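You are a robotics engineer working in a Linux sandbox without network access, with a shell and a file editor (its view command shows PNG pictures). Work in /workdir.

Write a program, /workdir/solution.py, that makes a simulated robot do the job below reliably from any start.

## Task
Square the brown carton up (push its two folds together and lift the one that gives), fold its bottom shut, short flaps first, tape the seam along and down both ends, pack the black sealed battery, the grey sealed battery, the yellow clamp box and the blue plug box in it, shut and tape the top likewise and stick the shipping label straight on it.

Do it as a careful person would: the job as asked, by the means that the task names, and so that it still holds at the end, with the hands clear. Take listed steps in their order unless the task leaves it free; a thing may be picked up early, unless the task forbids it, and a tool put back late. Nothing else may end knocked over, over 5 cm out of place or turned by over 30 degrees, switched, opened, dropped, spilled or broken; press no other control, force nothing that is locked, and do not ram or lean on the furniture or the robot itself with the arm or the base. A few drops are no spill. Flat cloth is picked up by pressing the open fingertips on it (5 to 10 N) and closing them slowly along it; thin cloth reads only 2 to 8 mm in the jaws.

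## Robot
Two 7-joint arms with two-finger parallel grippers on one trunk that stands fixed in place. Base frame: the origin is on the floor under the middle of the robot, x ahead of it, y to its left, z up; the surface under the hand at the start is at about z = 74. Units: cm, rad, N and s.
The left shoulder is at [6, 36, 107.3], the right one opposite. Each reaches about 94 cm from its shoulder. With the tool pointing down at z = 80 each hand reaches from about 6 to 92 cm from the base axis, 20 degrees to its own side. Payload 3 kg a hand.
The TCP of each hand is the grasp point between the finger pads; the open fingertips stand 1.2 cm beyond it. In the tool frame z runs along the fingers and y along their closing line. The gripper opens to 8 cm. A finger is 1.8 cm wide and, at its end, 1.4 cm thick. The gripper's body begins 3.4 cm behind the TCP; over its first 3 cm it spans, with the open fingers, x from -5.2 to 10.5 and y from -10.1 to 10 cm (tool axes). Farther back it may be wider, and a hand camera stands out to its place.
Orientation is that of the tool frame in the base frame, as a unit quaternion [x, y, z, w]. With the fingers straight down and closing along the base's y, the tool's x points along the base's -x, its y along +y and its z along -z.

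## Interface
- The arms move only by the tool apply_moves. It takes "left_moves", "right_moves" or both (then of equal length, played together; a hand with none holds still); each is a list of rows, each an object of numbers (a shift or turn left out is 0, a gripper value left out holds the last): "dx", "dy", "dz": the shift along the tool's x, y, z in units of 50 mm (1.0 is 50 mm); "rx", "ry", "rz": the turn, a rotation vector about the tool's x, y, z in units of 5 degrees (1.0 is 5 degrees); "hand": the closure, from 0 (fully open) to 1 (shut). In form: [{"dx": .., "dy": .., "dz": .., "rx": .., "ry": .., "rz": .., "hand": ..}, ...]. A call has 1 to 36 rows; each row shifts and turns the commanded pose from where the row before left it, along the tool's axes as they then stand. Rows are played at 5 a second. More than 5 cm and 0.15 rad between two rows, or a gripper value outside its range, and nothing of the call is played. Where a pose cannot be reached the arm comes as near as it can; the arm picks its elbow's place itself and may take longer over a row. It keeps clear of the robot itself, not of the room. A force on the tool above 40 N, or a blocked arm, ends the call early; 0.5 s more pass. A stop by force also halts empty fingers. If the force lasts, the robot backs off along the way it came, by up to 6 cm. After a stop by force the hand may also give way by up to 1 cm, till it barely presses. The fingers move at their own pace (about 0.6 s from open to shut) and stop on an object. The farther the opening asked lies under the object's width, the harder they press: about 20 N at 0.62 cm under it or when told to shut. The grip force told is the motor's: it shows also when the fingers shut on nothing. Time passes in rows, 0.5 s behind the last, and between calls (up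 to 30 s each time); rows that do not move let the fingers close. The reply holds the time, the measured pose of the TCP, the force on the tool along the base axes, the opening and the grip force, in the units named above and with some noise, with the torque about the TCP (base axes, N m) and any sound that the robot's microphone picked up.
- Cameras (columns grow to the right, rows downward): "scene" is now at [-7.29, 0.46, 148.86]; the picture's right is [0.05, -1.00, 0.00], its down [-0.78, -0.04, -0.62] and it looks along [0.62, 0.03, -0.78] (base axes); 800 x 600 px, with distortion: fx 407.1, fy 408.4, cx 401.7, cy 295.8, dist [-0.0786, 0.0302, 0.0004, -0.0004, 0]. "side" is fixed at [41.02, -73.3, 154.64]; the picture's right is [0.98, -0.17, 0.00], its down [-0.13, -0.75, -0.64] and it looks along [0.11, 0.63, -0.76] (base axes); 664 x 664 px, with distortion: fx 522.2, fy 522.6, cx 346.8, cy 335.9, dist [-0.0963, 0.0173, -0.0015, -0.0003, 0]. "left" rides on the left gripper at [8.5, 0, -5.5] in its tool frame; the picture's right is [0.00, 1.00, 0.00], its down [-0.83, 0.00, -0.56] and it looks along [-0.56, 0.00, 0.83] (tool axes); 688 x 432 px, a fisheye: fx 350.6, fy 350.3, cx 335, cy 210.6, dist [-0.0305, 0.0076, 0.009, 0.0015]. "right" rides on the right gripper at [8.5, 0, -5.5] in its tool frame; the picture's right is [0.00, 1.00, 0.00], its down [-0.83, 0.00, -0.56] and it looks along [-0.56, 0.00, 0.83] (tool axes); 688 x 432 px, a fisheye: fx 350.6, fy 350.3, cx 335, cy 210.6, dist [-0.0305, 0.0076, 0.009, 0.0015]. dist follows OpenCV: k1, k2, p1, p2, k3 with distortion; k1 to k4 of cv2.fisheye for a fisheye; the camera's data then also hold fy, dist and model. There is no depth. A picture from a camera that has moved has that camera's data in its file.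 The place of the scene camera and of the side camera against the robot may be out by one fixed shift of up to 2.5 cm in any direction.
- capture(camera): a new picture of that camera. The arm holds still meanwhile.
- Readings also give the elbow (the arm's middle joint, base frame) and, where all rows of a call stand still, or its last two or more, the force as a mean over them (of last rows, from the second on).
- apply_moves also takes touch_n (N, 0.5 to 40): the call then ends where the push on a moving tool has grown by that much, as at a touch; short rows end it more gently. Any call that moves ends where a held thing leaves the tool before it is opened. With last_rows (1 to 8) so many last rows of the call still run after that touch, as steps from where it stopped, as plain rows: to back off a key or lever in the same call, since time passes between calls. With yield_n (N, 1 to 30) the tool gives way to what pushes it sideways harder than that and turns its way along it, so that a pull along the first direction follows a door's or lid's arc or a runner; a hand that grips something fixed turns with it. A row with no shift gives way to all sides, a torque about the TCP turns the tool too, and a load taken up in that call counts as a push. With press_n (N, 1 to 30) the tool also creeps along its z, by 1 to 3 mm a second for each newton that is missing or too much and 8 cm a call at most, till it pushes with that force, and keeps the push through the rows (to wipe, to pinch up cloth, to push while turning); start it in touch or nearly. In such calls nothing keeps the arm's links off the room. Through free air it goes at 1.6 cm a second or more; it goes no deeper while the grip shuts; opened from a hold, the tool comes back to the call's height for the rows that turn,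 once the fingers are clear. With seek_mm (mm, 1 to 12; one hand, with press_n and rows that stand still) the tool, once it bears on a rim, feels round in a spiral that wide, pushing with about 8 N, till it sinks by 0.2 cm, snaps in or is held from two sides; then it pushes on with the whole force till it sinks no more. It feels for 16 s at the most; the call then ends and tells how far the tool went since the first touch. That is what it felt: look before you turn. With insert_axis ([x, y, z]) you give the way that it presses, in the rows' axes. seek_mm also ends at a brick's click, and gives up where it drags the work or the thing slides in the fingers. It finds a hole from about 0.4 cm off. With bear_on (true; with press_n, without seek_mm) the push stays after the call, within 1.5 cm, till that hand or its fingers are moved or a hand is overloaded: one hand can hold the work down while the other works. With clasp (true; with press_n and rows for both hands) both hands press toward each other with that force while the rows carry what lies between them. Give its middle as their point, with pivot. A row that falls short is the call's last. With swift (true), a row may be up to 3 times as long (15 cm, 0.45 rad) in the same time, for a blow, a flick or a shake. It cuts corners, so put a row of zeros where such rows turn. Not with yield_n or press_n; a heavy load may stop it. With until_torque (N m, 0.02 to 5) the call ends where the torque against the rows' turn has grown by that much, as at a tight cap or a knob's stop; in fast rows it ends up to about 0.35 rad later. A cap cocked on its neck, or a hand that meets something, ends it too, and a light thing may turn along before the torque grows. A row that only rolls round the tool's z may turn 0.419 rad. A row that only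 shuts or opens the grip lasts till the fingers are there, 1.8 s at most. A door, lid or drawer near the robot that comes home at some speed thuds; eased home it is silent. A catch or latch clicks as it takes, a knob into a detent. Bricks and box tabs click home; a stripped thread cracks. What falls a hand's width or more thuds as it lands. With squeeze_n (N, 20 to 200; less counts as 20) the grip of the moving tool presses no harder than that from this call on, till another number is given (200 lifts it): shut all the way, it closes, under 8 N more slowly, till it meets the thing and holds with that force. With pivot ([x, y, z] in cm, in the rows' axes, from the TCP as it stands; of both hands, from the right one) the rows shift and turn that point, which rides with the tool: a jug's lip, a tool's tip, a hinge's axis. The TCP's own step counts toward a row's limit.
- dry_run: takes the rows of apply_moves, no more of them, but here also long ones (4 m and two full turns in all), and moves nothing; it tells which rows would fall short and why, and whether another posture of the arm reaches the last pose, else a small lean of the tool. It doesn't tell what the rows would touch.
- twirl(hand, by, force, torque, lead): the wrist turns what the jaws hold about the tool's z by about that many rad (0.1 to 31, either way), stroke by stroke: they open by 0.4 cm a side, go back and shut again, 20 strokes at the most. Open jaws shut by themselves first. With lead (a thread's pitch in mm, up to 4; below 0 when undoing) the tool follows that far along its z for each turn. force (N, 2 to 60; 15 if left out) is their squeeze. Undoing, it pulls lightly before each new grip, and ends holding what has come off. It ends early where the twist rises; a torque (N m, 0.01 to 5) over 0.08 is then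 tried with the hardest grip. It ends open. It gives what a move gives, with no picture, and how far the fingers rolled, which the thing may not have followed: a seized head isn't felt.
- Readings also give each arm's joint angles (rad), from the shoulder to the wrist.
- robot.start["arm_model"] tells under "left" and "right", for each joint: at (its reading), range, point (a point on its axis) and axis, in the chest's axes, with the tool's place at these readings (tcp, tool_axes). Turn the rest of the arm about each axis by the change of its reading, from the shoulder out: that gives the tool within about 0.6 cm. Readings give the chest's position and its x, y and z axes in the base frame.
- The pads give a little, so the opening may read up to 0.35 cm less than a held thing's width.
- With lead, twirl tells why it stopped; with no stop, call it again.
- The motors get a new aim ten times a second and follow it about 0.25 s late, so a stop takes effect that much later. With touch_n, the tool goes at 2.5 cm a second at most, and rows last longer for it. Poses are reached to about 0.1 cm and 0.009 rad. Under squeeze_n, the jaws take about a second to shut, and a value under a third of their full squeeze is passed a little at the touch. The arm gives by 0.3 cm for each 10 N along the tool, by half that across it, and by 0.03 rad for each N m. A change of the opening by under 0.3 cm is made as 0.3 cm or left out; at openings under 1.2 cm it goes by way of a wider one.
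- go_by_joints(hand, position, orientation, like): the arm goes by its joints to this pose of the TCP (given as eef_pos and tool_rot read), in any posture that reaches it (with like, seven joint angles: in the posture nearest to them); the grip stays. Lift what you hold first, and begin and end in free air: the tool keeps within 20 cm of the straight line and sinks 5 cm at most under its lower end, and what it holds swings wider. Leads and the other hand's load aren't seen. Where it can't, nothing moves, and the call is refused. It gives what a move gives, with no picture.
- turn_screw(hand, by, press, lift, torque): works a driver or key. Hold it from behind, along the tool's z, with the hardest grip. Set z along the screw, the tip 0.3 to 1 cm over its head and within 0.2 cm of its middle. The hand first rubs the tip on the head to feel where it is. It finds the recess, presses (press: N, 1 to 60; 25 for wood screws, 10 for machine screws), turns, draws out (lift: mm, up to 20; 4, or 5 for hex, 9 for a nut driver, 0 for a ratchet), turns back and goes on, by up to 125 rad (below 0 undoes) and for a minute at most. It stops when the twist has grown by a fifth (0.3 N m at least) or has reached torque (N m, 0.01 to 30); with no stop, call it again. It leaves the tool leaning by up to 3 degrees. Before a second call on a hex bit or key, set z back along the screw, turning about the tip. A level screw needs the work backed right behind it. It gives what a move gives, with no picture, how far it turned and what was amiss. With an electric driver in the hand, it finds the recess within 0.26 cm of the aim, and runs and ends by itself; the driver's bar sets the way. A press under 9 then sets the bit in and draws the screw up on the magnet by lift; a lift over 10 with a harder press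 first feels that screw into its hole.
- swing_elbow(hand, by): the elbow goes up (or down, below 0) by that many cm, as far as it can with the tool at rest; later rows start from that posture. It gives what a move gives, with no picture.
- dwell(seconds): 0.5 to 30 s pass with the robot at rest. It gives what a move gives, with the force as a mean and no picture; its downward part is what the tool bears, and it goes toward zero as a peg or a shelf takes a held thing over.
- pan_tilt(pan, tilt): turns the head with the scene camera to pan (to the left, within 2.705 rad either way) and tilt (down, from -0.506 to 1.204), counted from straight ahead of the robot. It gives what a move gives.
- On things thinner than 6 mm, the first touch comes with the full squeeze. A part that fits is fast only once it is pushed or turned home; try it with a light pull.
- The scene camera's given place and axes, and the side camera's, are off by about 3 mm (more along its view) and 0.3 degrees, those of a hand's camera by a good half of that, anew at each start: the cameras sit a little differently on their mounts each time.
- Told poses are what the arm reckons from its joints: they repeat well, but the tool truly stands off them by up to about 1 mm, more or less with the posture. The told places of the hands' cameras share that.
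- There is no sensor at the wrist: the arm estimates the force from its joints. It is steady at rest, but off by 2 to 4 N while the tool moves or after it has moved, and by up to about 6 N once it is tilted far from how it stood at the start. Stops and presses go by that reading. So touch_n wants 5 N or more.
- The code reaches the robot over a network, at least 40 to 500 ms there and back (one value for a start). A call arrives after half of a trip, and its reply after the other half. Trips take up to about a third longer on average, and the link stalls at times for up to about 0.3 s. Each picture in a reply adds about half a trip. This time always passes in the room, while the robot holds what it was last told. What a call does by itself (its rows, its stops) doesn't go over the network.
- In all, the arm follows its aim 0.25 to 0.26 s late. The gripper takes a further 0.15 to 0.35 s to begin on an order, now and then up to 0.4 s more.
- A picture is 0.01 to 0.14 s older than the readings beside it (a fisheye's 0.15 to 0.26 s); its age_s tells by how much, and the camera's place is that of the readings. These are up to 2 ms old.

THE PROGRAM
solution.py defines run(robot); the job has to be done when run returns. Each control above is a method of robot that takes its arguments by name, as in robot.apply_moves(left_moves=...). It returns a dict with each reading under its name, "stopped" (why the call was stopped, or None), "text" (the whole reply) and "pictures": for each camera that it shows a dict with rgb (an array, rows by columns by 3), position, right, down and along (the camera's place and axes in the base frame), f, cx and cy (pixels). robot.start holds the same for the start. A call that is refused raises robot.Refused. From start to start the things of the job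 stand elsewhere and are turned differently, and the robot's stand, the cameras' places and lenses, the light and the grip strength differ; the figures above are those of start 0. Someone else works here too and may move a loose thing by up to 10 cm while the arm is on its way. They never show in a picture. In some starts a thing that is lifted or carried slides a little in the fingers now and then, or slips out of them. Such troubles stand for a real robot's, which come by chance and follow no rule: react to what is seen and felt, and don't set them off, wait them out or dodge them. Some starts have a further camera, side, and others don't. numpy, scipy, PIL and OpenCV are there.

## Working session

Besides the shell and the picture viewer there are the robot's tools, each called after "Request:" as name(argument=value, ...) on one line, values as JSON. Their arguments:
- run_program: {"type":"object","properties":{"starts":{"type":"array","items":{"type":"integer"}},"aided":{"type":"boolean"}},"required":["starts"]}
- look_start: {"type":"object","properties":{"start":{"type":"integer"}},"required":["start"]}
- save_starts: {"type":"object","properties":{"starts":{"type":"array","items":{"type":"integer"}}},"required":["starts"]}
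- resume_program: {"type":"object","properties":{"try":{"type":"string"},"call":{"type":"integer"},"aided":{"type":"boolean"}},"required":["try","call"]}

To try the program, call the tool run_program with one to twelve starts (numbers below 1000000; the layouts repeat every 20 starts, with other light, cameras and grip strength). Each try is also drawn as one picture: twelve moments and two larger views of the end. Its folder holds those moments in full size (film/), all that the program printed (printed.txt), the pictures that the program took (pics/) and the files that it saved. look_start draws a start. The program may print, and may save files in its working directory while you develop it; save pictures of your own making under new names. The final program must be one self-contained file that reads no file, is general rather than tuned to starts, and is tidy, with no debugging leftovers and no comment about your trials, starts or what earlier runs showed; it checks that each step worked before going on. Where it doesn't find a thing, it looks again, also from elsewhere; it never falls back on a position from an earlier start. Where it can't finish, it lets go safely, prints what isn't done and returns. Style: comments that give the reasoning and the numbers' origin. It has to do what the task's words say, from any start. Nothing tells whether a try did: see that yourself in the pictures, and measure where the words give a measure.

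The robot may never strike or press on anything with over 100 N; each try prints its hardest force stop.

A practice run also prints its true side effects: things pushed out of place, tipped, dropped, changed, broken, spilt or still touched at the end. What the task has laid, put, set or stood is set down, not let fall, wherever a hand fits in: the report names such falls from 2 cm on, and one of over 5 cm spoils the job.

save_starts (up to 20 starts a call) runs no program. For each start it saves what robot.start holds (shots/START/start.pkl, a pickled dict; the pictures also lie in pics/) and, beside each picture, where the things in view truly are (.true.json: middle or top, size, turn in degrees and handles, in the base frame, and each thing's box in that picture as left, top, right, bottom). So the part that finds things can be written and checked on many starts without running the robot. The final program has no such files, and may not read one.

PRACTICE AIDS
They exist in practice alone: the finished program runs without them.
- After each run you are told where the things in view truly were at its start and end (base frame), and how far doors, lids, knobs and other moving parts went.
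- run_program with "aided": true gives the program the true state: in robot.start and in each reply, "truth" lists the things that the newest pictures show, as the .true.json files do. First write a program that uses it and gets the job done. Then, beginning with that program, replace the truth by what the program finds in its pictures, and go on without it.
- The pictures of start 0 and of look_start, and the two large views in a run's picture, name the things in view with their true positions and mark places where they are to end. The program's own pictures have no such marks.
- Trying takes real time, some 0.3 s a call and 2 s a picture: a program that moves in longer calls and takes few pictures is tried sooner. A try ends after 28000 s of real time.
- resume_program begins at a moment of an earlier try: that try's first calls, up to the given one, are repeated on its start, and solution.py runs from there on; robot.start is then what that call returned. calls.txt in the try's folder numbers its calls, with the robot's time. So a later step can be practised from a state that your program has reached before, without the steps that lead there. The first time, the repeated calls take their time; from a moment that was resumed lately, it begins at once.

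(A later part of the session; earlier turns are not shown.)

Request:
run_program(starts=[5,12,13,14,15,18], aided=true)

```text
start 5: the program ran to its end; ended at 912 s after 408 calls; force stops 0; side effects: none; picture: runs/079_start5/film.png
truly, at the start (base frame, cm): brown carton middle [49.0, 13.3, 74.2], turned -86.0 degrees; black sealed battery middle [53.5, 33.4, 76.9], turned 175.0 degrees; brown carton inside top [44.5, 13.0, 82.8], turned -86.0 degrees; grey sealed battery middle [73.4, 32.6, 76.9], turned -49.0 degrees; yellow clamp box middle [46.4, 51.3, 76.0], turned 40.0 degrees; blue plug box middle [70.5, 16.9, 76.2], turned -33.0 degrees; shipping label middle [70.5, -25.0, 81.5], turned -90.0 degrees; brown carton back top flap middle [59.5, -3.0, 75.2], turned to 0.0 degrees (shut 90.0, open 0.0); brown carton back wall middle [50.1, -3.6, 75.2], turned to 178.0 degrees (shut 90.0, open 0.0); brown carton front top flap middle [58.3, 13.9, 74.2], turned to 0.0 degrees (shut 90.0, open 0.0); brown carton left top flap middle [57.7, 17.4, 74.9], turned to 0.0 degrees (shut 90.0, open 0.0); brown carton back bottom flap middle [40.7, -4.2, 75.2], turned to 0.0 degrees (shut 90.0, open 0.0); brown carton left wall middle [48.8, 16.8, 74.9], turned to 2.0 degrees (shut 90.0, open 0.0); label feeder middle [73.1, -25.0, 77.7], turned -90.0 degrees; carton leaflet middle [92.9, 0.0, 87.3], turned -90.0 degrees; brown carton front bottom flap middle [39.6, 12.7, 74.2], turned to 0.0 degrees (shut 90.0, open 0.0)
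truly, at the end (base frame, cm): brown carton middle [51.6, 15.4, 79.2], turned 0.0 degrees; black sealed battery middle [46.7, 4.0, 77.6], turned 92.0 degrees; brown carton inside top [51.6, 6.8, 74.8], turned 0.0 degrees; grey sealed battery middle [52.6, 3.9, 77.2], turned -91.0 degrees; yellow clamp box middle [60.6, 3.7, 76.7], turned -90.0 degrees; blue plug box middle [42.3, 3.9, 77.0], turned -88.0 degrees; shipping label middle [51.8, 2.7, 84.5], turned -89.0 degrees; red tape gun middle [52.0, -30.3, 76.9], turned 33.0 degrees; brown carton front top flap middle [51.6, 11.1, 84.3], turned to 90.2 degrees (shut 90.0, open 0.0); brown carton left top flap middle [44.1, 6.9, 83.9], turned to 89.9 degrees (shut 90.0, open 0.0)
truly, parts that move: brown carton back top flap turns from 90 (shut) to 0 (open) degrees: 0 at the start, -63.4 to 90.3 on the way, 90.1 at the end; brown carton back wall turns from 90 (shut) to 0 (open) degrees: 178 at the start, 45.2 to 178 on the way, 92.2 at the end; brown carton front top flap turns from 90 (shut) to 0 (open) degrees: 0 at the start, -2.1 to 90.3 on the way, 90.2 at the end; brown carton left top flap turns from 90 (shut) to 0 (open) degrees: 0 at the start, -0.9 to 113.7 on the way, 89.9 at the end; brown carton back bottom flap turns from 90 (shut) to 0 (open) degrees: 0 at the start, -63.2 to 90.3 on the way, 90 at the end; brown carton left wall turns from 90 (shut) to 0 (open) degrees: 2 at the start, 2 to 134.8 on the way, 87.8 at the end; brown carton front bottom flap turns from 90 (shut) to 0 (open) degrees: 0 at the start, -0.2 to 90.3 on the way, 90 at the end; brown carton left bottom flap turns from 90 (shut) to 0 (open) degrees: 0 at the start, 0 to 113.4 on the way, 89.7 at the end

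start 12: the program ran to its end; ended at 883 s after 417 calls; force stops 0; side effects: none; picture: runs/079_start12/film.png
truly, at the start (base frame, cm): brown carton middle [35.6, -3.0, 74.2], turned -73.0 degrees; black sealed battery middle [39.5, 16.8, 76.9], turned -160.0 degrees; brown carton inside top [31.3, -4.3, 82.8], turned -73.0 degrees; grey sealed battery middle [39.0, 27.5, 76.9], turned -99.0 degrees; yellow clamp box middle [52.6, 24.3, 76.0], turned 46.0 degrees; blue plug box middle [58.2, 36.1, 76.2], turned -6.0 degrees; shipping label middle [62.7, -37.7, 81.5], turned -93.0 degrees; brown carton back top flap middle [49.5, -16.6, 75.2], turned to 0.0 degrees (shut 90.0, open 0.0); brown carton back wall middle [40.5, -19.3, 75.2], turned to 178.0 degrees (shut 90.0, open 0.0); carton leaflet middle [78.8, -4.7, 87.3], turned -85.0 degrees; brown carton front top flap middle [44.6, -0.3, 74.2], turned to 0.0 degrees (shut 90.0, open 0.0); label feeder middle [65.3, -37.8, 77.7], turned -93.0 degrees; brown carton left top flap middle [43.2, 3.0, 74.9], turned to 0.0 degrees (shut 90.0, open 0.0); brown carton back bottom flap middle [31.5, -22.0, 75.2], turned to 0.0 degrees (shut 90.0, open 0.0); brown carton left wall middle [34.6, 0.3, 74.9], turned to 2.0 degrees (shut 90.0, open 0.0); red tape gun middle [39.6, -44.1, 76.9], turned 36.0 degrees
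truly, at the end (base frame, cm): brown carton middle [46.6, 14.9, 79.8], turned 4.0 degrees; black sealed battery middle [73.1, 24.9, 76.9], turned 90.0 degrees; brown carton inside top [47.1, 6.4, 75.0], turned 4.0 degrees; grey sealed battery middle [66.2, 38.9, 79.1], turned -90.0 degrees; yellow clamp box middle [57.0, 3.7, 76.9], turned 92.0 degrees; blue plug box middle [67.0, 30.5, 76.2], turned -90.0 degrees; shipping label middle [62.7, -37.7, 81.5], turned -93.0 degrees; red tape gun middle [39.9, -44.4, 76.9], turned 36.0 degrees; brown carton front top flap middle [46.6, 14.7, 89.1], turned to -1.3 degrees (shut 90.0, open 0.0); label feeder middle [65.3, -37.8, 77.7], turned -93.0 degrees; brown carton left top flap middle [35.4, 5.2, 88.5], turned to 0.8 degrees (shut 90.0, open 0.0); brown carton back top flap middle [48.5, -5.1, 87.7], turned to -35.7 degrees (shut 90.0, open 0.0); brown carton right top flap middle [59.6, 6.8, 88.5], turned to -0.0 degrees (shut 90.0, open 0.0)
truly, parts that move: brown carton back top flap turns from 90 (shut) to 0 (open) degrees: 0 at the start, -63.2 to 3.6 on the way, -35.7 at the end; brown carton back wall turns from 90 (shut) to 0 (open) degrees: 178 at the start, 45.1 to 178 on the way, 92.2 at the end; brown carton front top flap turns from 90 (shut) to 0 (open) degrees: 0 at the start, -1.9 to 3.5 on the way, -1.3 at the end; brown carton left top flap turns from 90 (shut) to 0 (open) degrees: 0 at the start, 0 to 1.3 on the way, 0.8 at the end; brown carton back bottom flap turns from 90 (shut) to 0 (open) degrees: 0 at the start, -63.2 to 90.3 on the way, 88.2 at the end; brown carton left wall turns from 90 (shut) to 0 (open) degrees: 2 at the start, 2 to 134.9 on the way, 87.8 at the end; brown carton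 left bottom flap turns from 90 (shut) to 0 (open) degrees: 0 at the start, 0 to 114.7 on the way, 89.7 at the end; brown carton front bottom flap turns from 90 (shut) to 0 (open) degrees: 0 at the start, -0.6 to 90.3 on the way, 89.1 at the end
Stopped: the blue plug box could not be picked up. Not done: packing it, folding the top, taping the top, sticking the label on.

start 13: the program ran to its end; ended at 1203 s after 565 calls; force stops 0; side effects: none; picture: runs/079_start13/film.png
truly, at the start (base frame, cm): brown carton middle [36.8, 6.6, 74.2], turned -91.0 degrees; black sealed battery middle [50.5, 41.9, 76.9], turned 51.0 degrees; brown carton inside top [32.3, 6.7, 82.8], turned -91.0 degrees; grey sealed battery middle [60.7, 35.0, 76.9], turned 50.0 degrees; yellow clamp box middle [38.6, 38.9, 76.0], turned 98.0 degrees; blue plug box middle [64.2, 11.9, 76.2], turned 13.0 degrees; shipping label middle [60.5, -35.0, 81.5], turned -90.0 degrees; brown carton back top flap middle [45.8, -10.5, 75.2], turned to 0.0 degrees (shut 90.0, open 0.0); carton leaflet middle [82.9, -10.0, 87.3], turned -90.0 degrees; brown carton front top flap middle [46.2, 6.4, 74.2], turned to 0.0 degrees (shut 90.0, open 0.0); brown carton right top flap middle [45.4, -14.1, 74.5], turned to -0.0 degrees (shut 90.0, open 0.0); brown carton left top flap middle [45.8, 10.0, 74.9], turned to 0.0 degrees (shut 90.0, open 0.0); brown carton back wall middle [36.4, -10.4, 75.2], turned to 178.0 degrees (shut 90.0, open 0.0); brown carton right wall middle [36.4, -13.9, 74.5], turned to 2.0 degrees (shut 90.0, open 0.0); brown carton left wall middle [36.8, 10.1, 74.9], turned to 2.0 degrees (shut 90.0, open 0.0); label feeder middle [63.1, -35.0, 77.7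], turned -90.0 degrees
truly, at the end (base frame, cm): brown carton middle [51.3, 15.9, 79.2], turned 0.0 degrees; black sealed battery middle [46.5, 4.4, 77.6], turned 91.0 degrees; brown carton inside top [51.3, 7.2, 74.8], turned 0.0 degrees; grey sealed battery middle [52.7, 4.7, 77.2], turned 89.0 degrees; yellow clamp box middle [60.8, 4.4, 76.7], turned 89.0 degrees; blue plug box middle [42.1, 4.4, 77.0], turned -89.0 degrees; shipping label middle [52.0, 3.5, 84.5], turned -91.0 degrees; red tape gun middle [42.0, -40.4, 76.9], turned 32.0 degrees; label feeder middle [63.1, -35.0, 77.7], turned -90.0 degrees; brown carton front top flap middle [51.3, 11.5, 84.3], turned to 90.2 degrees (shut 90.0, open 0.0); brown carton left top flap middle [43.7, 7.3, 83.9], turned to 89.9 degrees (shut 90.0, open 0.0)
truly, parts that move: brown carton back top flap turns from 90 (shut) to 0 (open) degrees: 0 at the start, -63.1 to 90.3 on the way, 90.1 at the end; brown carton front top flap turns from 90 (shut) to 0 (open) degrees: 0 at the start, -2.7 to 90.3 on the way, 90.2 at the end; brown carton right top flap turns from 90 (shut) to 0 (open) degrees: -0 at the start, -0 to 114.1 on the way, 89.9 at the end; brown carton left top flap turns from 90 (shut) to 0 (open) degrees: 0 at the start, 0 to 113.1 on the way, 89.9 at the end; brown carton back wall turns from 90 (shut) to 0 (open) degrees: 178 at the start, 45.4 to 178 on the way, 92.2 at the end; brown carton right wall turns from 90 (shut) to 0 (open) degrees: 2 at the start, 2 to 134.6 on the way, 87.8 at the end; brown carton left wall turns from 90 (shut) to 0 (open) degrees: 2 at the start, 2 to 134.6 on the way, 87.8 at the end; brown carton left bottom flap turns from 90 (shut) to 0 (open) degrees: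 0 at the start, 0 to 113 on the way, 89.7 at the end

start 14: the program ran to its end; ended at 158 s after 93 calls; force stops 0; side effects: none; picture: runs/079_start14/film.png
truly, at the start (base frame, cm): brown carton middle [42.2, 1.2, 74.2], turned 13.0 degrees; black sealed battery middle [33.6, 20.4, 76.9], turned 173.0 degrees; brown carton inside top [43.2, -3.1, 82.8], turned 13.0 degrees; grey sealed battery middle [47.4, 30.7, 76.9], turned 138.0 degrees; yellow clamp box middle [47.8, 43.0, 76.0], turned 80.0 degrees; blue plug box middle [69.7, 34.4, 76.2], turned -115.0 degrees; shipping label middle [62.6, -27.6, 81.5], turned -91.0 degrees; brown carton back bottom flap middle [60.8, -4.1, 75.2], turned to 0.0 degrees (shut 90.0, open 0.0); brown carton front bottom flap middle [44.3, -7.9, 74.2], turned to 0.0 degrees (shut 90.0, open 0.0); brown carton left bottom flap middle [40.8, -8.3, 74.9], turned to 0.0 degrees (shut 90.0, open 0.0); brown carton back wall middle [58.7, 5.0, 75.2], turned to 178.0 degrees (shut 90.0, open 0.0); brown carton left wall middle [38.7, 0.4, 74.9], turned to 2.0 degrees (shut 90.0, open 0.0); label feeder middle [65.2, -27.7, 77.7], turned -91.0 degrees; brown carton back top flap middle [56.6, 14.2, 75.2], turned to 0.0 degrees (shut 90.0, open 0.0); brown carton front top flap middle [40.1, 10.4, 74.2], turned to 0.0 degrees (shut 90.0, open 0.0); brown carton left top flap middle [36.7, 9.2, 74.9], turned to 0.0 degrees (shut 90.0, open 0.0)
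truly, at the end (base frame, cm): brown carton middle [42.2, 1.2, 74.2], turned 13.0 degrees; black sealed battery middle [61.8, 50.9, 76.9], turned -180.0 degrees; brown carton inside top [43.2, -3.1, 82.8], turned 13.0 degrees; grey sealed battery middle [76.1, 29.0, 76.9], turned -180.0 degrees; yellow clamp box middle [71.0, 44.1, 76.0], turned 90.0 degrees; blue plug box middle [71.0, 35.1, 76.2], turned -90.0 degrees; shipping label middle [62.6, -27.6, 81.5], turned -91.0 degrees; red tape gun middle [42.0, -37.3, 76.9], turned 43.0 degrees; label feeder middle [65.2, -27.7, 77.7], turned -91.0 degrees
truly, parts that move: brown carton back bottom flap turns from 90 (shut) to 0 (open) degrees: 0 at the start, 0 to 0 on the way, 0 at the end; brown carton front bottom flap turns from 90 (shut) to 0 (open) degrees: 0 at the start, 0 to 0 on the way, 0 at the end; brown carton left bottom flap turns from 90 (shut) to 0 (open) degrees: 0 at the start, 0 to 0 on the way, 0 at the end; brown carton back wall turns from 90 (shut) to 0 (open) degrees: 178 at the start, 178 to 178 on the way, 178 at the end; brown carton left wall turns from 90 (shut) to 0 (open) degrees: 2 at the start, 2 to 2 on the way, 2 at the end; brown carton back top flap turns from 90 (shut) to 0 (open) degrees: 0 at the start, 0 to 0 on the way, 0 at the end; brown carton front top flap turns from 90 (shut) to 0 (open) degrees: 0 at the start, 0 to 0 on the way, 0 at the end; brown carton left top flap turns from 90 (shut) to 0 (open) degrees: 0 at the start, 0 to 0 on the way, 0 at the end
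Stopped: a pose is out of reach. Not done: squaring the carton up, standing it up, folding the bottom, taping the bottom, turning the carton over, packing it, folding the top, taping the top, sticking the label on.

start 15: the program ran to its end; ended at 994 s after 430 calls; force stops 0; side effects: none; picture: runs/079_start15/film.png
truly, at the start (base frame, cm): brown carton middle [46.3, 2.1, 74.2], turned -61.0 degrees; black sealed battery middle [42.8, 24.6, 76.9], turned -86.0 degrees; brown carton inside top [42.4, 0.0, 82.8], turned -61.0 degrees; grey sealed battery middle [62.0, 25.5, 76.9], turned -92.0 degrees; yellow clamp box middle [71.5, 12.0, 76.0], turned 63.0 degrees; blue plug box middle [52.3, 36.7, 76.2], turned 149.0 degrees; shipping label middle [67.6, -39.8, 81.5], turned -93.0 degrees; brown carton back wall middle [54.5, -12.7, 75.2], turned to 178.0 degrees (shut 90.0, open 0.0); brown carton back top flap middle [62.8, -8.2, 75.2], turned to 0.0 degrees (shut 90.0, open 0.0); brown carton right wall middle [56.3, -15.8, 74.5], turned to 2.0 degrees (shut 90.0, open 0.0); brown carton right top flap middle [64.1, -11.4, 74.5], turned to -0.0 degrees (shut 90.0, open 0.0); brown carton back bottom flap middle [46.3, -17.3, 75.2], turned to 0.0 degrees (shut 90.0, open 0.0); brown carton right bottom flap middle [48.4, -20.2, 74.5], turned to -0.0 degrees (shut 90.0, open 0.0); brown carton front top flap middle [54.5, 6.7, 74.2], turned to 0.0 degrees (shut 90.0, open 0.0); brown carton left wall middle [44.6, 5.2, 74.9], turned to 2.0 degrees (shut 90.0, open 0.0); brown carton left top flap middle [52.5, 9.6, 74.9], turned to 0.0 degrees (shut 90.0, open 0.0)
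truly, at the end (base frame, cm): brown carton middle [52.0, 15.8, 79.2], turned 0.0 degrees; black sealed battery middle [47.2, 4.3, 77.6], turned -88.0 degrees; brown carton inside top [52.0, 7.1, 74.8], turned 0.0 degrees; grey sealed battery middle [53.6, 4.3, 77.2], turned -90.0 degrees; yellow clamp box middle [61.4, 3.4, 76.7], turned 85.0 degrees; blue plug box middle [42.7, 4.4, 77.0], turned 92.0 degrees; shipping label middle [52.6, 3.3, 84.5], turned -90.0 degrees; red tape gun middle [44.9, -46.7, 76.9], turned 31.0 degrees; brown carton front top flap middle [52.0, 11.5, 84.3], turned to 90.2 degrees (shut 90.0, open 0.0); label feeder middle [70.2, -39.9, 77.7], turned -93.0 degrees; brown carton left top flap middle [44.5, 7.2, 83.9], turned to 89.9 degrees (shut 90.0, open 0.0)
truly, parts that move: brown carton back wall turns from 90 (shut) to 0 (open) degrees: 178 at the start, 45.4 to 178 on the way, 92.2 at the end; brown carton back top flap turns from 90 (shut) to 0 (open) degrees: 0 at the start, -63.4 to 90.3 on the way, 90.1 at the end; brown carton right wall turns from 90 (shut) to 0 (open) degrees: 2 at the start, 2 to 134.6 on the way, 87.8 at the end; brown carton right top flap turns from 90 (shut) to 0 (open) degrees: -0 at the start, -0 to 114.7 on the way, 89.9 at the end; brown carton back bottom flap turns from 90 (shut) to 0 (open) degrees: 0 at the start, -63.4 to 90.3 on the way, 90 at the end; brown carton right bottom flap turns from 90 (shut) to 0 (open) degrees: -0 at the start, -0.1 to 115.6 on the way, 89.7 at the end; brown carton front top flap turns from 90 (shut) to 0 (open) degrees: 0 at the start, -2.3 to 90.3 on the way, 90.2 at the end; brown carton left wall turns from 90 (shut) to 0 (open) degrees: 2 at the start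, 2 to 134.6 on the way, 87.8 at the end

start 18: the program ran to its end; ended at 1062 s after 489 calls; force stops 0; side effects: none; picture: runs/079_start18/film.png
truly, at the start (base frame, cm): brown carton middle [58.0, -1.5, 74.2], turned -90.0 degrees; black sealed battery middle [76.7, 7.6, 76.9], turned 119.0 degrees; brown carton inside top [53.5, -1.5, 82.8], turned -90.0 degrees; grey sealed battery middle [54.9, 14.9, 76.9], turned -11.0 degrees; yellow clamp box middle [67.5, 37.4, 76.0], turned -178.0 degrees; blue plug box middle [45.4, 18.7, 76.2], turned 90.0 degrees; shipping label middle [75.5, -40.0, 81.5], turned -90.0 degrees; brown carton back wall middle [58.0, -18.5, 75.2], turned to 178.0 degrees (shut 90.0, open 0.0); brown carton back top flap middle [67.4, -18.5, 75.2], turned to 0.0 degrees (shut 90.0, open 0.0); brown carton right wall middle [58.0, -22.0, 74.5], turned to 2.0 degrees (shut 90.0, open 0.0); brown carton back bottom flap middle [48.6, -18.5, 75.2], turned to 0.0 degrees (shut 90.0, open 0.0); brown carton right top flap middle [67.0, -22.0, 74.5], turned to -0.0 degrees (shut 90.0, open 0.0); brown carton right bottom flap middle [49.0, -22.0, 74.5], turned to -0.0 degrees (shut 90.0, open 0.0); brown carton front top flap middle [67.4, -1.5, 74.2], turned to 0.0 degrees (shut 90.0, open 0.0); brown carton left wall middle [58.0, 2.0, 74.9], turned to 2.0 degrees (shut 90.0, open 0.0); brown carton front bottom flap middle [48.6, -1.5, 74.2], turned to 0.0 degrees (shut 90.0, open 0.0)
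truly, at the end (base frame, cm): brown carton middle [51.8, 15.6, 79.2], turned 0.0 degrees; black sealed battery middle [47.1, 4.1, 77.6], turned 91.0 degrees; brown carton inside top [51.8, 7.0, 74.8], turned 0.0 degrees; grey sealed battery middle [53.7, 4.2, 77.2], turned -90.0 degrees; yellow clamp box middle [61.4, 4.0, 76.7], turned 90.0 degrees; blue plug box middle [42.6, 4.1, 77.0], turned 91.0 degrees; shipping label middle [51.3, 3.0, 84.5], turned -89.0 degrees; red tape gun middle [56.9, -45.3, 76.9], turned 32.0 degrees; brown carton front top flap middle [51.8, 11.3, 84.3], turned to 90.2 degrees (shut 90.0, open 0.0); brown carton left top flap middle [44.2, 7.1, 83.9], turned to 89.9 degrees (shut 90.0, open 0.0)
truly, parts that move: brown carton back wall turns from 90 (shut) to 0 (open) degrees: 178 at the start, 45.2 to 178 on the way, 92.1 at the end; brown carton back top flap turns from 90 (shut) to 0 (open) degrees: 0 at the start, -63.7 to 90.3 on the way, 90.1 at the end; brown carton right wall turns from 90 (shut) to 0 (open) degrees: 2 at the start, 2 to 134.8 on the way, 87.9 at the end; brown carton back bottom flap turns from 90 (shut) to 0 (open) degrees: 0 at the start, -63.3 to 90.3 on the way, 90 at the end; brown carton right top flap turns from 90 (shut) to 0 (open) degrees: -0 at the start, -0 to 115.4 on the way, 89.9 at the end; brown carton right bottom flap turns from 90 (shut) to 0 (open) degrees: -0 at the start, -0 to 115 on the way, 89.7 at the end; brown carton front top flap turns from 90 (shut) to 0 (open) degrees: 0 at the start, -2.9 to 90.3 on the way, 90.2 at the end; brown carton left wall turns from 90 (shut) to 0 (open) degrees: 2 at the start, 2 to 134.8 on the way, 87.9 at the end
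```

```bash
cd /workdir; ./ls_ 079; python3 tl2.py 079
```

```text
## 079_start12 1
 428.9 run_tape:923 L[46.3,24.9,101.6] F[1,0,-1] g8.0 R[30.2,-4.3,95.4] F[-1,-0,-6] g2.2/37N Gh[-0.0,-0.2,0.1]/-41/t40 snap 
 > find_item ('blue plug box', (67.8, 31.0, -89.0 deg), (8.0, 4.5, 4.5), '[67.0, 30.5, 76.2] -90.0 t0')
 > still_there (False, 'blue plug box', (67.8, 31.0, -89.0 deg), (8.0, 4.5, 4.5), '[67.0, 30.5, 76.2] -90.0 t0')
 > find_item ('blue plug box', (67.8, 31.0, 89.9 deg), (8.0, 4.5, 4.5), '[67.0, 30.5, 76.2] -90.0 t0')
 > still_there (False, 'blue plug box', (67.8, 31.0, 89.9 deg), (8.0, 4.5, 4.5), '[67.0, 30.5, 76.2] -90.0 t0')
 > find_item ('blue plug box', (67.8, 31.1, 90.4 deg), (8.0, 4.5, 4.5), '[67.0, 30.5, 76.2] -90.0 t0')
 > still_there (False, 'blue plug box', (67.8, 31.1, 90.4 deg), (8.0, 4.5, 4.5), '[67.0, 30.5, 76.2] -90.0 t0')
 > find_item ('blue plug box', (67.8, 31.0, -89.5 deg), (8.0, 4.5, 4.5), '[67.0, 30.5, 76.2] -90.0 t0')
 > still_there (False, 'blue plug box', (67.8, 31.0, -89.5 deg), (8.0, 4.5, 4.5), '[67.0, 30.5, 76.2] -90.0 t0')
 > find_item ('blue plug box', (67.9, 31.1, 91.4 deg), (8.0, 4.5, 4.5), '[67.0, 30.5, 76.2] -90.0 t0')
 > still_there (False, 'blue plug box', (67.9, 31.1, 91.4 deg), (8.0, 4.5, 4.5), '[67.0, 30.5, 76.2] -90.0 t0')
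 > find_item ('blue plug box', (67.8, 31.0, -90.1 deg), (8.0, 4.5, 4.5), '[67.0, 30.5, 76.2] -90.0 t0')
 > still_there (False, 'blue plug box', (67.8, 31.0, -90.1 deg), (8.0, 4.5, 4.5), '[67.0, 30.5, 76.2] -90.0 t0')
 > find_item ('blue plug box', (67.8, 31.1, -89.9 deg), (8.0, 4.5, 4.5), '[67.0, 30.5, 76.2] -90.0 t0')
 > still_there (False, 'blue plug box', (67.8, 31.1, -89.9 deg), (8.0, 4.5, 4.5), '[67.0, 30.5, 76.2] -90.0 t0')
 > find_item ('blue plug box', (67.8, 31.0, 88.5 deg), (8.0, 4.5, 4.5), '[67.0, 30.5, 76.2] -90.0 t0')
 > still_there (False, 'blue plug box', (67.8, 31.0, 88.5 deg), (8.0, 4.5, 4.5), '[67.0, 30.5, 76.2] -90.0 t0')
TROUBLE Trouble('the blue plug box could not be picked up') ['attempt:104', 'pack:1036', 'pack_item:1016', 'pick:304']
 > find_item ('blue plug box', (67.7, 31.0, -90.5 deg), (8.0, 4.5, 4.5), '[67.0, 30.5, 76.2] -90.0 t0')
 > still_there (False, 'blue plug box', (67.7, 31.0, -90.5 deg), (8.0, 4.5, 4.5), '[67.0, 30.5, 76.2] -90.0 t0')
 > find_item ('blue plug box', (67.8, 31.0, -89.5 deg), (8.0, 4.5, 4.5), '[67.0, 30.5, 76.2] -90.0 t0')
 > still_there (False, 'blue plug box', (67.8, 31.0, -89.5 deg), (8.0, 4.5, 4.5), '[67.0, 30.5, 76.2] -90.0 t0')
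 > find_item ('blue plug box', (67.8, 31.0, 90.7 deg), (8.0, 4.5, 4.5), '[67.0, 30.5, 76.2] -90.0 t0')
 > still_there (False, 'blue plug box', (67.8, 31.0, 90.7 deg), (8.0, 4.5, 4.5), '[67.0, 30.5, 76.2] -90.0 t0')
 > find_item ('blue plug box', (67.8, 31.0, 89.7 deg), (8.0, 4.5, 4.5), '[67.0, 30.5, 76.2] -90.0 t0')
 > still_there (False, 'blue plug box', (67.8, 31.0, 89.7 deg), (8.0, 4.5, 4.5), '[67.0, 30.5, 76.2] -90.0 t0')
 > find_item ('blue plug box', (67.8, 31.0, 90.6 deg), (8.0, 4.5, 4.5), '[67.0, 30.5, 76.2] -90.0 t0')
 > still_there (False, 'blue plug box', (67.8, 31.0, 90.6 deg), (8.0, 4.5, 4.5), '[67.0, 30.5, 76.2] -90.0 t0')
 > find_item ('blue plug box', (67.8, 31.0, 91.2 deg), (8.0, 4.5, 4.5), '[67.0, 30.5, 76.2] -90.0 t0')
 > still_there (False, 'blue plug box', (67.8, 31.0, 91.2 deg), (8.0, 4.5, 4.5), '[67.0, 30.5, 76.2] -90.0 t0')
 > find_item ('blue plug box', (67.8, 31.0, 90.5 deg), (8.0, 4.5, 4.5), '[67.0, 30.5, 76.2] -90.0 t0')
 > still_there (False, 'blue plug box', (67.8, 31.0, 90.5 deg), (8.0, 4.5, 4.5), '[67.0, 30.5, 76.2] -90.0 t0')
 > find_item ('blue plug box', (67.8, 31.1, 90.3 deg), (8.0, 4.5, 4.5), '[67.0, 30.5, 76.2] -90.0 t0')
 > still_there (False, 'blue plug box', (67.8, 31.1, 90.3 deg), (8.0, 4.5, 4.5), '[67.0, 30.5, 76.2] -90.0 t0')
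TROUBLE Trouble('the blue plug box could not be picked up') ['attempt:104', 'pack:1036', 'pack_item:1016', 'pick:304']
 > find_item ('blue plug box', (67.8, 31.1, 90.6 deg), (8.0, 4.5, 4.5), '[67.0, 30.5, 76.2] -90.0 t0')
 > still_there (False, 'blue plug box', (67.8, 31.1, 90.6 deg), (8.0, 4.5, 4.5), '[67.0, 30.5, 76.2] -90.0 t0')
 > find_item ('blue plug box', (67.8, 31.0, 90.2 deg), (8.0, 4.5, 4.5), '[67.0, 30.5, 76.2] -90.0 t0')
 > still_there (False, 'blue plug box', (67.8, 31.0, 90.2 deg), (8.0, 4.5, 4.5), '[67.0, 30.5, 76.2] -90.0 t0')
 > find_item ('blue plug box', (67.8, 31.0, 90.3 deg), (8.0, 4.5, 4.5), '[67.0, 30.5, 76.2] -90.0 t0')
 > still_there (False, 'blue plug box', (67.8, 31.0, 90.3 deg), (8.0, 4.5, 4.5), '[67.0, 30.5, 76.2] -90.0 t0')
 > find_item ('blue plug box', (67.8, 31.0, 91.4 deg), (8.0, 4.5, 4.5), '[67.0, 30.5, 76.2] -90.0 t0')
 > still_there (False, 'blue plug box', (67.8, 31.0, 91.4 deg), (8.0, 4.5, 4.5), '[67.0, 30.5, 76.2] -90.0 t0')
 > find_item ('blue plug box', (67.8, 31.1, 90.9 deg), (8.0, 4.5, 4.5), '[67.0, 30.5, 76.2] -90.0 t0')
 > still_there (False, 'blue plug box', (67.8, 31.1, 90.9 deg), (8.0, 4.5, 4.5), '[67.0, 30.5, 76.2] -90.0 t0')
 > find_item ('blue plug box', (67.8, 31.0, 90.9 deg), (8.0, 4.5, 4.5), '[67.0, 30.5, 76.2] -90.0 t0')
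 > still_there (False, 'blue plug box', (67.8, 31.0, 90.9 deg), (8.0, 4.5, 4.5), '[67.0, 30.5, 76.2] -90.0 t0')
 > find_item ('blue plug box', (67.8, 31.0, -88.2 deg), (8.0, 4.5, 4.5), '[67.0, 30.5, 76.2] -90.0 t0')
 > still_there (False, 'blue plug box', (67.8, 31.0, -88.2 deg), (8.0, 4.5, 4.5), '[67.0, 30.5, 76.2] -90.0 t0')
 > find_item ('blue plug box', (67.8, 31.0, 91.0 deg), (8.0, 4.5, 4.5), '[67.0, 30.5, 76.2] -90.0 t0')
 > still_there (False, 'blue plug box', (67.8, 31.0, 91.0 deg), (8.0, 4.5, 4.5), '[67.0, 30.5, 76.2] -90.0 t0')
FAILED Trouble('the blue plug box could not be picked up') ['go:2033', '<lambda>:1905', 'attempt:899', 'pack:1827', 'pack_item:1807', 'pick:1095']
TROUBLE Trouble('the blue plug box could not be picked up') ['attempt:108', 'pack:1036', 'pack_item:1016', 'pick:304']
## 079_start13 0
 426.7 run_tape:923 L[49.5,25.1,101.8] F[2,-1,0] g8.0 R[33.3,-4.2,95.3] F[2,-2,-3] g2.2/25N Gh[-0.2,-0.1,0.3]/-38/t43 snap 
 > taped False
TROUBLE Trouble('the tape does not lie along the whole seam and down both ends') ['attempt:104', 'once:955']
 > taped False
 595.9 run_tape:923 L[52.9,24.6,101.7] F[2,2,-0] g8.0 R[41.4,-7.9,95.4] F[1,-0,-2] g2.2/25N Gh[-0.2,-0.1,0.0]/-27/t40 snap 
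 > find_item ('grey sealed battery', (76.2, 27.5, -0.2 deg), (9.7, 2.5, 5.2), '[76.3, 27.0, 76.9] 180.0 t0')
 > still_there (False, 'grey sealed battery', (76.2, 27.5, -0.2 deg), (9.7, 2.5, 5.2), '[76.3, 27.0, 76.9] 180.0 t0')
 > find_item ('grey sealed battery', (41.9, -4.4, 105.8 deg), (5.2, 2.5, 9.7), '[76.3, 27.0, 76.9] 180.0 t0')
 > still_there (False, 'grey sealed battery', (41.9, -4.4, 105.8 deg), (5.2, 2.5, 9.7), '[76.3, 27.0, 76.9] 180.0 t0')
 > find_item ('grey sealed battery', (76.2, 27.4, -0.1 deg), (9.7, 2.5, 5.2), '[76.3, 27.0, 76.9] 180.0 t0')
 > still_there (False, 'grey sealed battery', (76.2, 27.4, -0.1 deg), (9.7, 2.5, 5.2), '[76.3, 27.0, 76.9] 180.0 t0')
 > find_item ('grey sealed battery', (41.6, -4.4, 120.8 deg), (5.2, 2.5, 9.7), '[76.3, 27.0, 76.9] 180.0 t0')
 > still_there (False, 'grey sealed battery', (41.6, -4.4, 120.8 deg), (5.2, 2.5, 9.7), '[76.3, 27.0, 76.9] 180.0 t0')
 > find_item ('grey sealed battery', (76.3, 27.4, -0.1 deg), (9.7, 2.5, 5.2), '[76.3, 27.0, 76.9] 180.0 t0')
 > still_there (False, 'grey sealed battery', (76.3, 27.4, -0.1 deg), (9.7, 2.5, 5.2), '[76.3, 27.0, 76.9] 180.0 t0')
 > find_item ('grey sealed battery', (76.2, 27.4, -0.3 deg), (9.7, 2.5, 5.2), '[76.3, 27.0, 76.9] 180.0 t0')
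 > still_there (False, 'grey sealed battery', (76.2, 27.4, -0.3 deg), (9.7, 2.5, 5.2), '[76.3, 27.0, 76.9] 180.0 t0')
1123.5 run_tape:923 L[49.8,25.3,93.5] F[2,0,1] g8.0 R[33.8,-4.2,95.5] F[1,-2,-3] g2.2/26N Gh[-0.3,-0.1,0.2]/-39/t43 snap 
# label -0.4004222217382705 0.7307692307692307
## 079_start14 1
TROUBLE Trouble('a pose is out of reach') ['drag:445', 'travel:-537', 'go:1168', 'go:-553']
TROUBLE Trouble('a pose is out of reach') ['drag:445', 'travel:-537', 'go:1168', 'go:-553']
FAILED Trouble('a pose is out of reach') ['go:2033', '<lambda>:1905', 'attempt:899', 'square:1309', 'lay_out_flat:1253', 'drag:1236', 'travel:254', 'go:1959', 'go:238']
TROUBLE Trouble('a pose is out of reach') ['drag:445', 'travel:-537', 'go:1168', 'go:-553']
## 079_start15 0
 443.4 run_tape:923 L[49.8,25.1,101.5] F[-1,-1,-0] g8.0 R[33.5,-3.7,95.4] F[-0,-1,-4] g2.2/35N Gh[-0.1,-0.1,0.1]/-41/t41 snap 
 > still_there (False, 'yellow clamp box', (43.4, 53.0, 179.4 deg), (8.5, 5.0, 4.0), '[43.6, 53.0, 76.0] 179.0 t0')
 915.8 run_tape:923 L[49.9,25.0,93.5] F[-2,1,-2] g7.9 R[34.0,-4.3,95.4] F[1,-2,-2] g2.2/35N Gh[-0.1,-0.1,0.1]/-42/t40 snap 
# label 0.28312670202554713 1.0
## 079_start18 0
 22.6 pick:299 L[67.4,37.3,85.4] F[1,-1,-1] g4.0 !! row 4 (left hand): the held thing left the tool
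 34.6 pick:299 L[67.4,37.4,85.6] F[-0,0,-1] g4.6 !! row 4 (left hand): the held thing left the tool
 420.8 run_tape:918 F[-4,-0,-3] g2.2/43N snap 
 > taped False
TROUBLE Trouble('the tape does not lie along the whole seam and down both ends') ['attempt:104', 'once:955']
 > taped False
 550.6 run_tape:918 F[-7,1,-4] g2.2/43N snap 
 672.0 put_in:985 L[54.4,4.2,79.3] F[-1,0,-0] g5.0/18N C[51.7,15.9,80.2]/0/t93 !! row 13 (left hand): the arm was blocked
 984.2 run_tape:918 F[-3,0,-3] g2.2/44N snap 
# label 0.7348452810485235 0.9252336448598131
## 079_start5 0
 > still_there (False, 'black sealed battery', (62.9, 35.1, -3.9 deg), (9.7, 4.3, 5.2), '[62.7, 35.3, 76.9] 176.0 t0')
 409.7 run_tape:923 L[50.4,24.5,101.7] F[-1,1,-1] g8.0 R[34.2,-4.7,95.5] F[0,0,-4] g2.2/45N Gh[-0.0,-0.1,0.1]/-40/t40 snap 
 832.6 run_tape:918 F[-5,-1,-4] g2.2/44N snap 
# label -0.8204837329016659 0.9333333333333333
079_start12  234 far  wall r  20  18  17  18  15  15   1   1 | y  35  32  25  28  23  22   1  -1 | seam r  19  21  21  22  22 y  26  34  39  45  45
079_start12  235 near wall r  20  19  18  18  18  14  -0  -1 | y  39  35  33  33  28  26  -0  -0 | seam r  23  23  22  22  22 y  54  56  55  51  49
079_start13  239 far  wall r  16  14  13  14  13  14  -0   0 | y  22  20  19  20  16  19   1  -1 | seam r  23  23  22  22  22 y  56  56  55  52  48
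079_start13  240 near wall r   4  -1   0   0  -1   1   1  -1 | y   6   1  -1  -1   1  -0   1  -2 | seam r  23  23  23  21  23 y  60  59  58  55  53
079_start13  255 far  wall r  16  15  14  14  13  14  -0  -0 | y  23  22  18  21  16  19   1   0 | seam r  23  23  22  22  22 y  57  57  54  52  48
079_start13  256 near wall r   6   1  -0   0  -0   1  -0  -1 | y   6  -2   1  -0  -0  -0  -0   2 | seam r  23  23  22  22  21 y  59  59  59  54  47
079_start13  341 far  wall r  15  13  12  13  12  12   0  -0 | y  20  18  16  15  11  14   1   0 | seam r  23  23  22  22  21 y  58  58  56  52  48
079_start13  342 near wall r  19  18  18  16  15  17   1   1 | y  36  32  30  27  25  29   1   2 | seam r  23  23  24  23  21 y  62  63  64  58  54
079_start13  591 far  wall r  17  17  15  15  15  16  15  13 | y  26  25  22  21  21  20  17  13 | seam r  20  21  21  21  21 y  40  44  46  47  47
079_start13  592 near wall r  19  19  19  18  16  16  14  13 | y  39  29  27  25  24  23  17  16 | seam r  23  23  24  22  22 y  57  60  58  55  51
079_start15  240 far  wall r  15  14  14  14  12  12   0   0 | y  18  17  14  15  11  13   0   0 | seam r  15  18  19  20  20 y  19  27  35  41  44
079_start15  241 near wall r  22  19  18  18  17  18   0  -0 | y  45  33  33  32  29  30   1  -1 | seam r  22  22  22  22  21 y  49  53  52  52  46
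079_start15  456 far  wall r  16  15  15  15  15  15  14  12 | y  22  21  19  18  21  20  16  13 | seam r  13  16  19  20  21 y  11  19  31  40  45
079_start15  457 near wall r  20  18  18  17  16  17  15  14 | y  37  30  28  27  25  24  21  19 | seam r  23  22  22  22  21 y  50  53  51  48  47
079_start18  243 far  wall r  14  15  13   3   0   0   0  -0 | y  15  17  16   4  -0  -0   1  -1 | seam r  18  20  21  21  22 y  23  32  40  43  46
079_start18  244 near wall r  23  21  21  21  21   8   0   0 | y  50  50  48  48  47  14  -1  -1 | seam r  22  22  22  21  20 y  48  49  48  46  42
079_start18  259 far  wall r  14  14  14   1  -0   0   1   1 | y  17  17  16  -0   1   1  -1  -0 | seam r  17  20  21  21  22 y  22  31  40  43  46
079_start18  260 near wall r  22  22  21  21  21  12  -0  -0 | y  53  51  49  50  46  21   0  -0 | seam r  22  23  22  21  21 y  47  49  47  45  42
079_start18  317 far  wall r  14  14  14  13  14   4  -0   1 | y  17  16  14  14  15   4  -1   1 | seam r  18  20  21  22  23 y  26  36  45  48  49
079_start18  318 near wall r  22  21  22  22  20  12  -0   0 | y  56  53  50  51  48  23  -0  -0 | seam r  23  23  22  21  21 y  49  50  49  46  45
079_start18  516 far  wall r  16  14  15  15  15  15  13  13 | y  19  20  18  17  18  18  14  10 | seam r  17  20  20  21  22 y  20  31  40  42  44
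079_start18  517 near wall r  21  20  20  20  16  16  15  14 | y  47  45  44  40  26  23  21  20 | seam r  23  22  22  21  21 y  49  49  48  46  42
079_start5   233 far  wall r  15  14  13  15  16   6   1  -0 | y  20  20  15  17  15   6  -1  -1 | seam r  19  19  20  20  22 y  29  34  40  45  50
079_start5   234 near wall r  20  20  18  21  19  12   1   1 | y  46  46  43  41  35  25   1  -1 | seam r  21  22  22  21  20 y  46  47  50  49  43
079_start5   432 far  wall r  18  15  15  15  18  17  15  14 | y  19  21  23  19  23  27  18  14 | seam r  16  19  20  22  20 y  22  30  42  47  50
079_start5   433 near wall r  17  17  17  15  16  14  14  14 | y  30  33  28  26  23  20  18  21 | seam r  21  22  21  22  20 y  50  54  49  48  44
```

```bash
cd /workdir && grep -E "snap" runs/079*/log.txt | sed -E 's/ [fkrl][bt]=-?[0-9]+//g; s/B\[[^ ]* //; s/runs.079_//; s/log.txt//' | cut -c1-190; ./lq 079_start13 150 | awk '/STEP 4/{f=1} f' | sed -n '8,62p'
```

```text
start12/: 428.9 run_tape:923 L[46.3,24.9,101.6] F[1,0,-1] g8.0 R[30.2,-4.3,95.4] F[-1,-0,-6] g2.2/37N Gh[-0.0,-0.2,0.1]/-41/t40 snap 
start13/: 426.7 run_tape:923 L[49.5,25.1,101.8] F[2,-1,0] g8.0 R[33.3,-4.2,95.3] F[2,-2,-3] g2.2/25N Gh[-0.2,-0.1,0.3]/-38/t43 snap 
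start13/: 595.9 run_tape:923 L[52.9,24.6,101.7] F[2,2,-0] g8.0 R[41.4,-7.9,95.4] F[1,-0,-2] g2.2/25N Gh[-0.2,-0.1,0.0]/-27/t40 snap 
start13/:1073.5 run_tape:889 R[64.1,7.4,101.2] F[8,-3,-4] g2.4/25N Gh[0.1,0.2,0.1]/14/t94 w=87 snap, rip, rip 
start13/:1103.5 run_tape:918 R[24.9,7.5,88.5] F[-2,-5,-1] g2.2/25N Gh[-0.2,-0.2,0.2]/4/t92 w=87 rip, snap, rip 
start13/:1123.5 run_tape:923 L[49.8,25.3,93.5] F[2,0,1] g8.0 R[33.8,-4.2,95.5] F[1,-2,-3] g2.2/26N Gh[-0.3,-0.1,0.2]/-39/t43 w=87 snap 
start15/: 443.4 run_tape:923 L[49.8,25.1,101.5] F[-1,-1,-0] g8.0 R[33.5,-3.7,95.4] F[-0,-1,-4] g2.2/35N Gh[-0.1,-0.1,0.1]/-41/t41 snap 
start15/: 862.7 run_tape:889 R[65.6,7.3,101.2] F[6,-5,-5] g2.2/36N Gh[-0.1,-0.0,0.1]/-1/t90 w=87 rip, snap, rip, rip 
start15/: 894.6 run_tape:918 R[25.1,7.4,88.4] F[-4,-5,-4] g2.2/36N Gh[-0.1,-0.1,0.1]/0/t90 w=87 rip, snap, rip 
start15/: 915.8 run_tape:923 L[49.9,25.0,93.5] F[-2,1,-2] g7.9 R[34.0,-4.3,95.4] F[1,-2,-2] g2.2/35N Gh[-0.1,-0.1,0.1]/-42/t40 w=87 snap 
start18/: 420.8 run_tape:918 R[30.1,8.2,101.2] F[-4,-0,-3] g2.2/43N Gh[-0.1,-0.1,0.0]/-2/t90 w=87 snap 
start18/: 550.6 run_tape:918 R[30.0,7.4,100.7] F[-7,1,-4] g2.2/43N Gh[-0.1,-0.1,-0.1]/1/t89 w=87 snap 
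start18/: 950.7 run_tape:889 R[65.9,6.8,101.3] F[6,1,-4] g2.2/43N Gh[-0.1,-0.1,0.1]/6/t91 w=87 snap, rip, rip 
start18/: 980.7 run_tape:918 R[25.1,7.2,88.5] F[-5,-1,-2] g2.2/44N Gh[-0.0,-0.2,0.1]/1/t90 w=87 rip, snap, rip 
start18/: 984.2 run_tape:918 R[29.8,7.1,92.8] F[-3,0,-3] g2.2/44N Gh[-0.1,-0.1,0.1]/1/t91 w=87 snap 
start5/: 409.7 run_tape:923 L[50.4,24.5,101.7] F[-1,1,-1] g8.0 R[34.2,-4.7,95.5] F[0,0,-4] g2.2/45N Gh[-0.0,-0.1,0.1]/-40/t40 snap 
start5/: 797.4 run_tape:889 R[65.5,7.2,101.4] F[7,1,-3] g2.2/44N Gh[0.0,-0.0,0.1]/1/t90 w=87 snap, rip, rip 
start5/: 829.1 run_tape:918 R[25.1,6.5,88.6] F[-6,-0,-3] g2.2/45N Gh[-0.1,-0.2,0.0]/2/t90 w=87 rip, snap, rip 
start5/: 832.6 run_tape:918 R[29.9,6.6,92.9] F[-5,-1,-4] g2.2/44N Gh[-0.0,-0.1,0.1]/2/t90 w=87 snap 
 339.7 take_gun:792 R[36.3,-45.1,77.0] F[1,-0,3] g2.7 Gh[-2.3,0.0,0.1]/35/t0
 341.7 take_gun:793 R[38.6,-43.4,76.9] F[-2,-2,1] g2.7 Gh[-0.1,-0.0,0.0]/35/t0
 343.0 take_gun:794 R[38.6,-43.4,76.9] F[-2,-1,0] g2.2/26N Gh[-0.0,-0.1,0.0]/35/t0
       > take_gun ((39.2, -40.9, 34.6 deg), '[39.9, -40.4, 76.9] 35.0 t0')
 345.7 run_tape:875 L[44.1,7.4,101.4] F[2,1,2] g8.0 Gh[-0.0,-0.1,0.0]/35/t0 w=88
 348.2 run_tape:876 L[44.1,7.2,94.8] F[4,-0,9] g7.9 Gh[0.0,-0.1,0.0]/34/t0
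 349.9 run_tape:877 L[44.1,7.0,94.4] F[-4,0,15] g7.9 Gh[-0.0,-0.1,0.0]/35/t0
 349.9 handle_ang:821 PIC ['right']
       > handle_angle -0.6
 353.1 run_tape:879 R[37.9,-43.8,86.9] F[0,0,-5] g2.2/26N Gh[-0.1,-0.1,0.0]/56/t2
 359.9 run_tape:880 R[67.6,7.4,103.6] F[1,-2,-3] g2.2/25N Gh[0.1,-0.1,0.2]/28/t94 w=87
 360.8 feel:855 R[67.2,7.4,103.5] F[4,-3,-3] g2.2/25N Gh[0.0,-0.1,0.2]/27/t94 w=87
 361.6 feel:855 R[66.8,7.4,103.6] F[3,-4,-3] g2.2/26N Gh[0.1,-0.1,0.2]/27/t94 w=87
 362.5 feel:855 R[66.4,7.4,103.6] F[4,-3,-5] g2.2/26N Gh[0.0,-0.0,0.2]/27/t94 w=87
 363.4 feel:855 R[66.1,7.4,103.5] F[5,-5,-4] g2.2/26N Gh[-0.0,-0.1,0.2]/26/t94 w=87
 364.3 feel:855 R[65.9,7.5,103.6] F[6,-4,-2] g2.2/25N Gh[0.0,-0.1,0.2]/22/t94 w=87
       > feel (array([13.51,  0.  , 12.32]), np.True_, array([13.87,  0.08, 12.28]))
 365.2 run_tape:887 R[65.8,7.4,103.6] F[7,-3,-3] g2.2/25N
 366.2 feel:855 R[65.4,7.4,103.6] F[8,-3,-3] g2.2/26N Gh[0.1,0.0,0.2]/19/t94 w=87
 367.1 feel:855 R[65.2,7.3,103.6] F[9,-3,-3] g2.2/26N Gh[0.0,-0.0,0.2]/18/t94 w=87
 368.0 feel:855 R[65.0,7.4,103.7] F[8,-3,-4] g2.2/25N Gh[-0.0,-0.0,0.2]/16/t94 w=87
 368.9 feel:855 R[64.8,7.4,103.7] F[8,-2,-3] g2.3/26N Gh[0.1,0.0,0.2]/16/t94 w=87
 369.8 feel:855 R[64.5,7.4,103.7] F[9,-3,-4] g2.3/26N Gh[0.1,0.1,0.2]/15/t94 w=87
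 370.6 feel:855 R[64.4,7.4,103.7] F[10,-1,-4] g2.3/26N Gh[0.1,0.2,0.2]/15/t94 w=87
 371.5 feel:855 R[64.2,7.4,103.7] F[11,-2,-3] g2.3/25N Gh[0.0,0.2,0.2]/14/t94 w=87
 372.4 feel:855 R[64.1,7.3,103.7] F[10,-2,-1] g2.3/25N Gh[0.1,0.2,0.2]/13/t94 w=87
       > feel (array([11.5 ,  0.  , 12.32]), np.True_, array([ 1.229e+01, -1.000e-02,  1.242e+01]))
 375.1 run_tape:889 R[63.9,7.4,109.6] F[7,-4,-4] g2.4/26N Gh[0.1,0.2,0.1]/12/t93 rip, rip
 377.4 run_tape:895 R[64.2,7.4,111.8] F[3,-2,-4] g2.2/25N Gh[-0.2,-0.0,0.2]/22/t93
 378.2 feel:855 R[64.2,7.5,111.5] F[2,-3,-2] g2.2/26N Gh[-0.2,-0.1,0.2]/22/t93
 379.1 feel:855 R[64.2,7.5,111.5] F[3,-3,4] g2.2/26N  rip
       > feel (array([11.97,  0.  , 20.03]), np.True_, array([11.92,  0.04, 20.25]))
 382.4 run_tape:898 R[55.7,7.6,111.5] F[4,-3,6] g2.2/25N  rip, rip
 385.3 run_tape:901 L[49.5,13.7,97.8] F[2,1,1] g8.0 Gh[-0.2,-0.1,0.2]/23/t93 w=87
 386.7 run_tape:903 L[49.5,13.8,94.6] F[2,-0,1] g8.0
 388.4 run_tape:904 L[49.5,13.3,94.3] F[-3,3,16] g8.0 Gh[-0.2,-0.1,0.2]/20/t93 w=87
 396.3 run_tape:907 R[31.8,7.6,107.8] F[3,-3,5] g2.2/26N Gh[-0.1,0.0,0.2]/4/t92 w=87 rip, rip, rip, rip
 400.6 run_tape:907 R[23.3,7.6,101.2] F[2,-3,-1] g2.2/25N Gh[-0.2,-0.1,0.2]/4/t92 w=87 rip
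 401.7 feel:855 R[23.8,7.5,101.3] F[0,-4,-4] g2.2/26N Gh[-0.2,-0.1,0.3]/4/t92 w=87
 402.7 feel:855 R[24.1,7.5,101.3] F[-2,-3,-3] g2.2/26N
 403.6 feel:855 R[24.3,7.6,101.3] F[-5,-4,-2] g2.2/26N Gh[-0.2,-0.1,0.2]/4/t92 w=87
 404.5 feel:855 R[24.5,7.6,101.3] F[-6,-4,-2] g2.2/26N Gh[-0.3,-0.2,0.2]/4/t92 w=87
       > feel (array([-12.66,   0.  ,  17.32]), np.True_, array([-13.14,   0.14,  16.96]))
 404.5 handle_ang:821 PIC ['right']
       > handle_angle -0.0
 406.9 run_tape:918 R[25.0,7.6,96.8] F[-3,-3,-1] g2.2/25N Gh[-0.2,-0.2,0.3]/4/t92 w=87
 409.4 run_tape:918 R[29.1,7.6,100.6] F[-7,-3,-1] g2.2/26N Gh[-0.2,-0.2,0.3]/5/t93 w=87
 410.5 run_tape:918 R[29.6,7.6,101.2] F[-6,-3,-1] g2.2/25N Gh[-0.3,-0.2,0.2]/5/t93 w=87
 411.5 run_tape:918 R[30.0,7.5,101.6] F[-2,-3,-2] g2.2/26N Gh[-0.3,-0.1,0.2]/5/t93 w=87
 412.4 run_tape:918 R[30.1,7.5,102.0] F[2,-3,-4] g2.2/25N Gh[-0.2,-0.2,0.2]/7/t93 w=87
 413.3 run_tape:918 R[29.6,7.6,102.0] F[3,-3,-4] g2.2/26N Gh[-0.3,-0.2,0.2]/7/t93 w=87
 416.1 run_tape:918 R[25.0,7.5,96.5] F[-0,-4,-1] g2.2/25N Gh[-0.2,-0.1,0.3]/4/t92 w=87
 418.6 run_tape:918 R[29.1,7.6,100.4] F[-8,-3,-2] g2.2/25N Gh[-0.2,-0.1,0.2]/5/t93 w=87
 419.7 run_tape:918 R[29.5,7.6,100.9] F[-10,-3,-0] g2.2/25N Gh[-0.3,-0.1,0.2]/5/t93 w=87
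 420.8 run_tape:918 R[29.9,7.6,101.3] F[-4,-4,-1] g2.2/26N Gh[-0.2,-0.1,0.2]/6/t93 w=87
```

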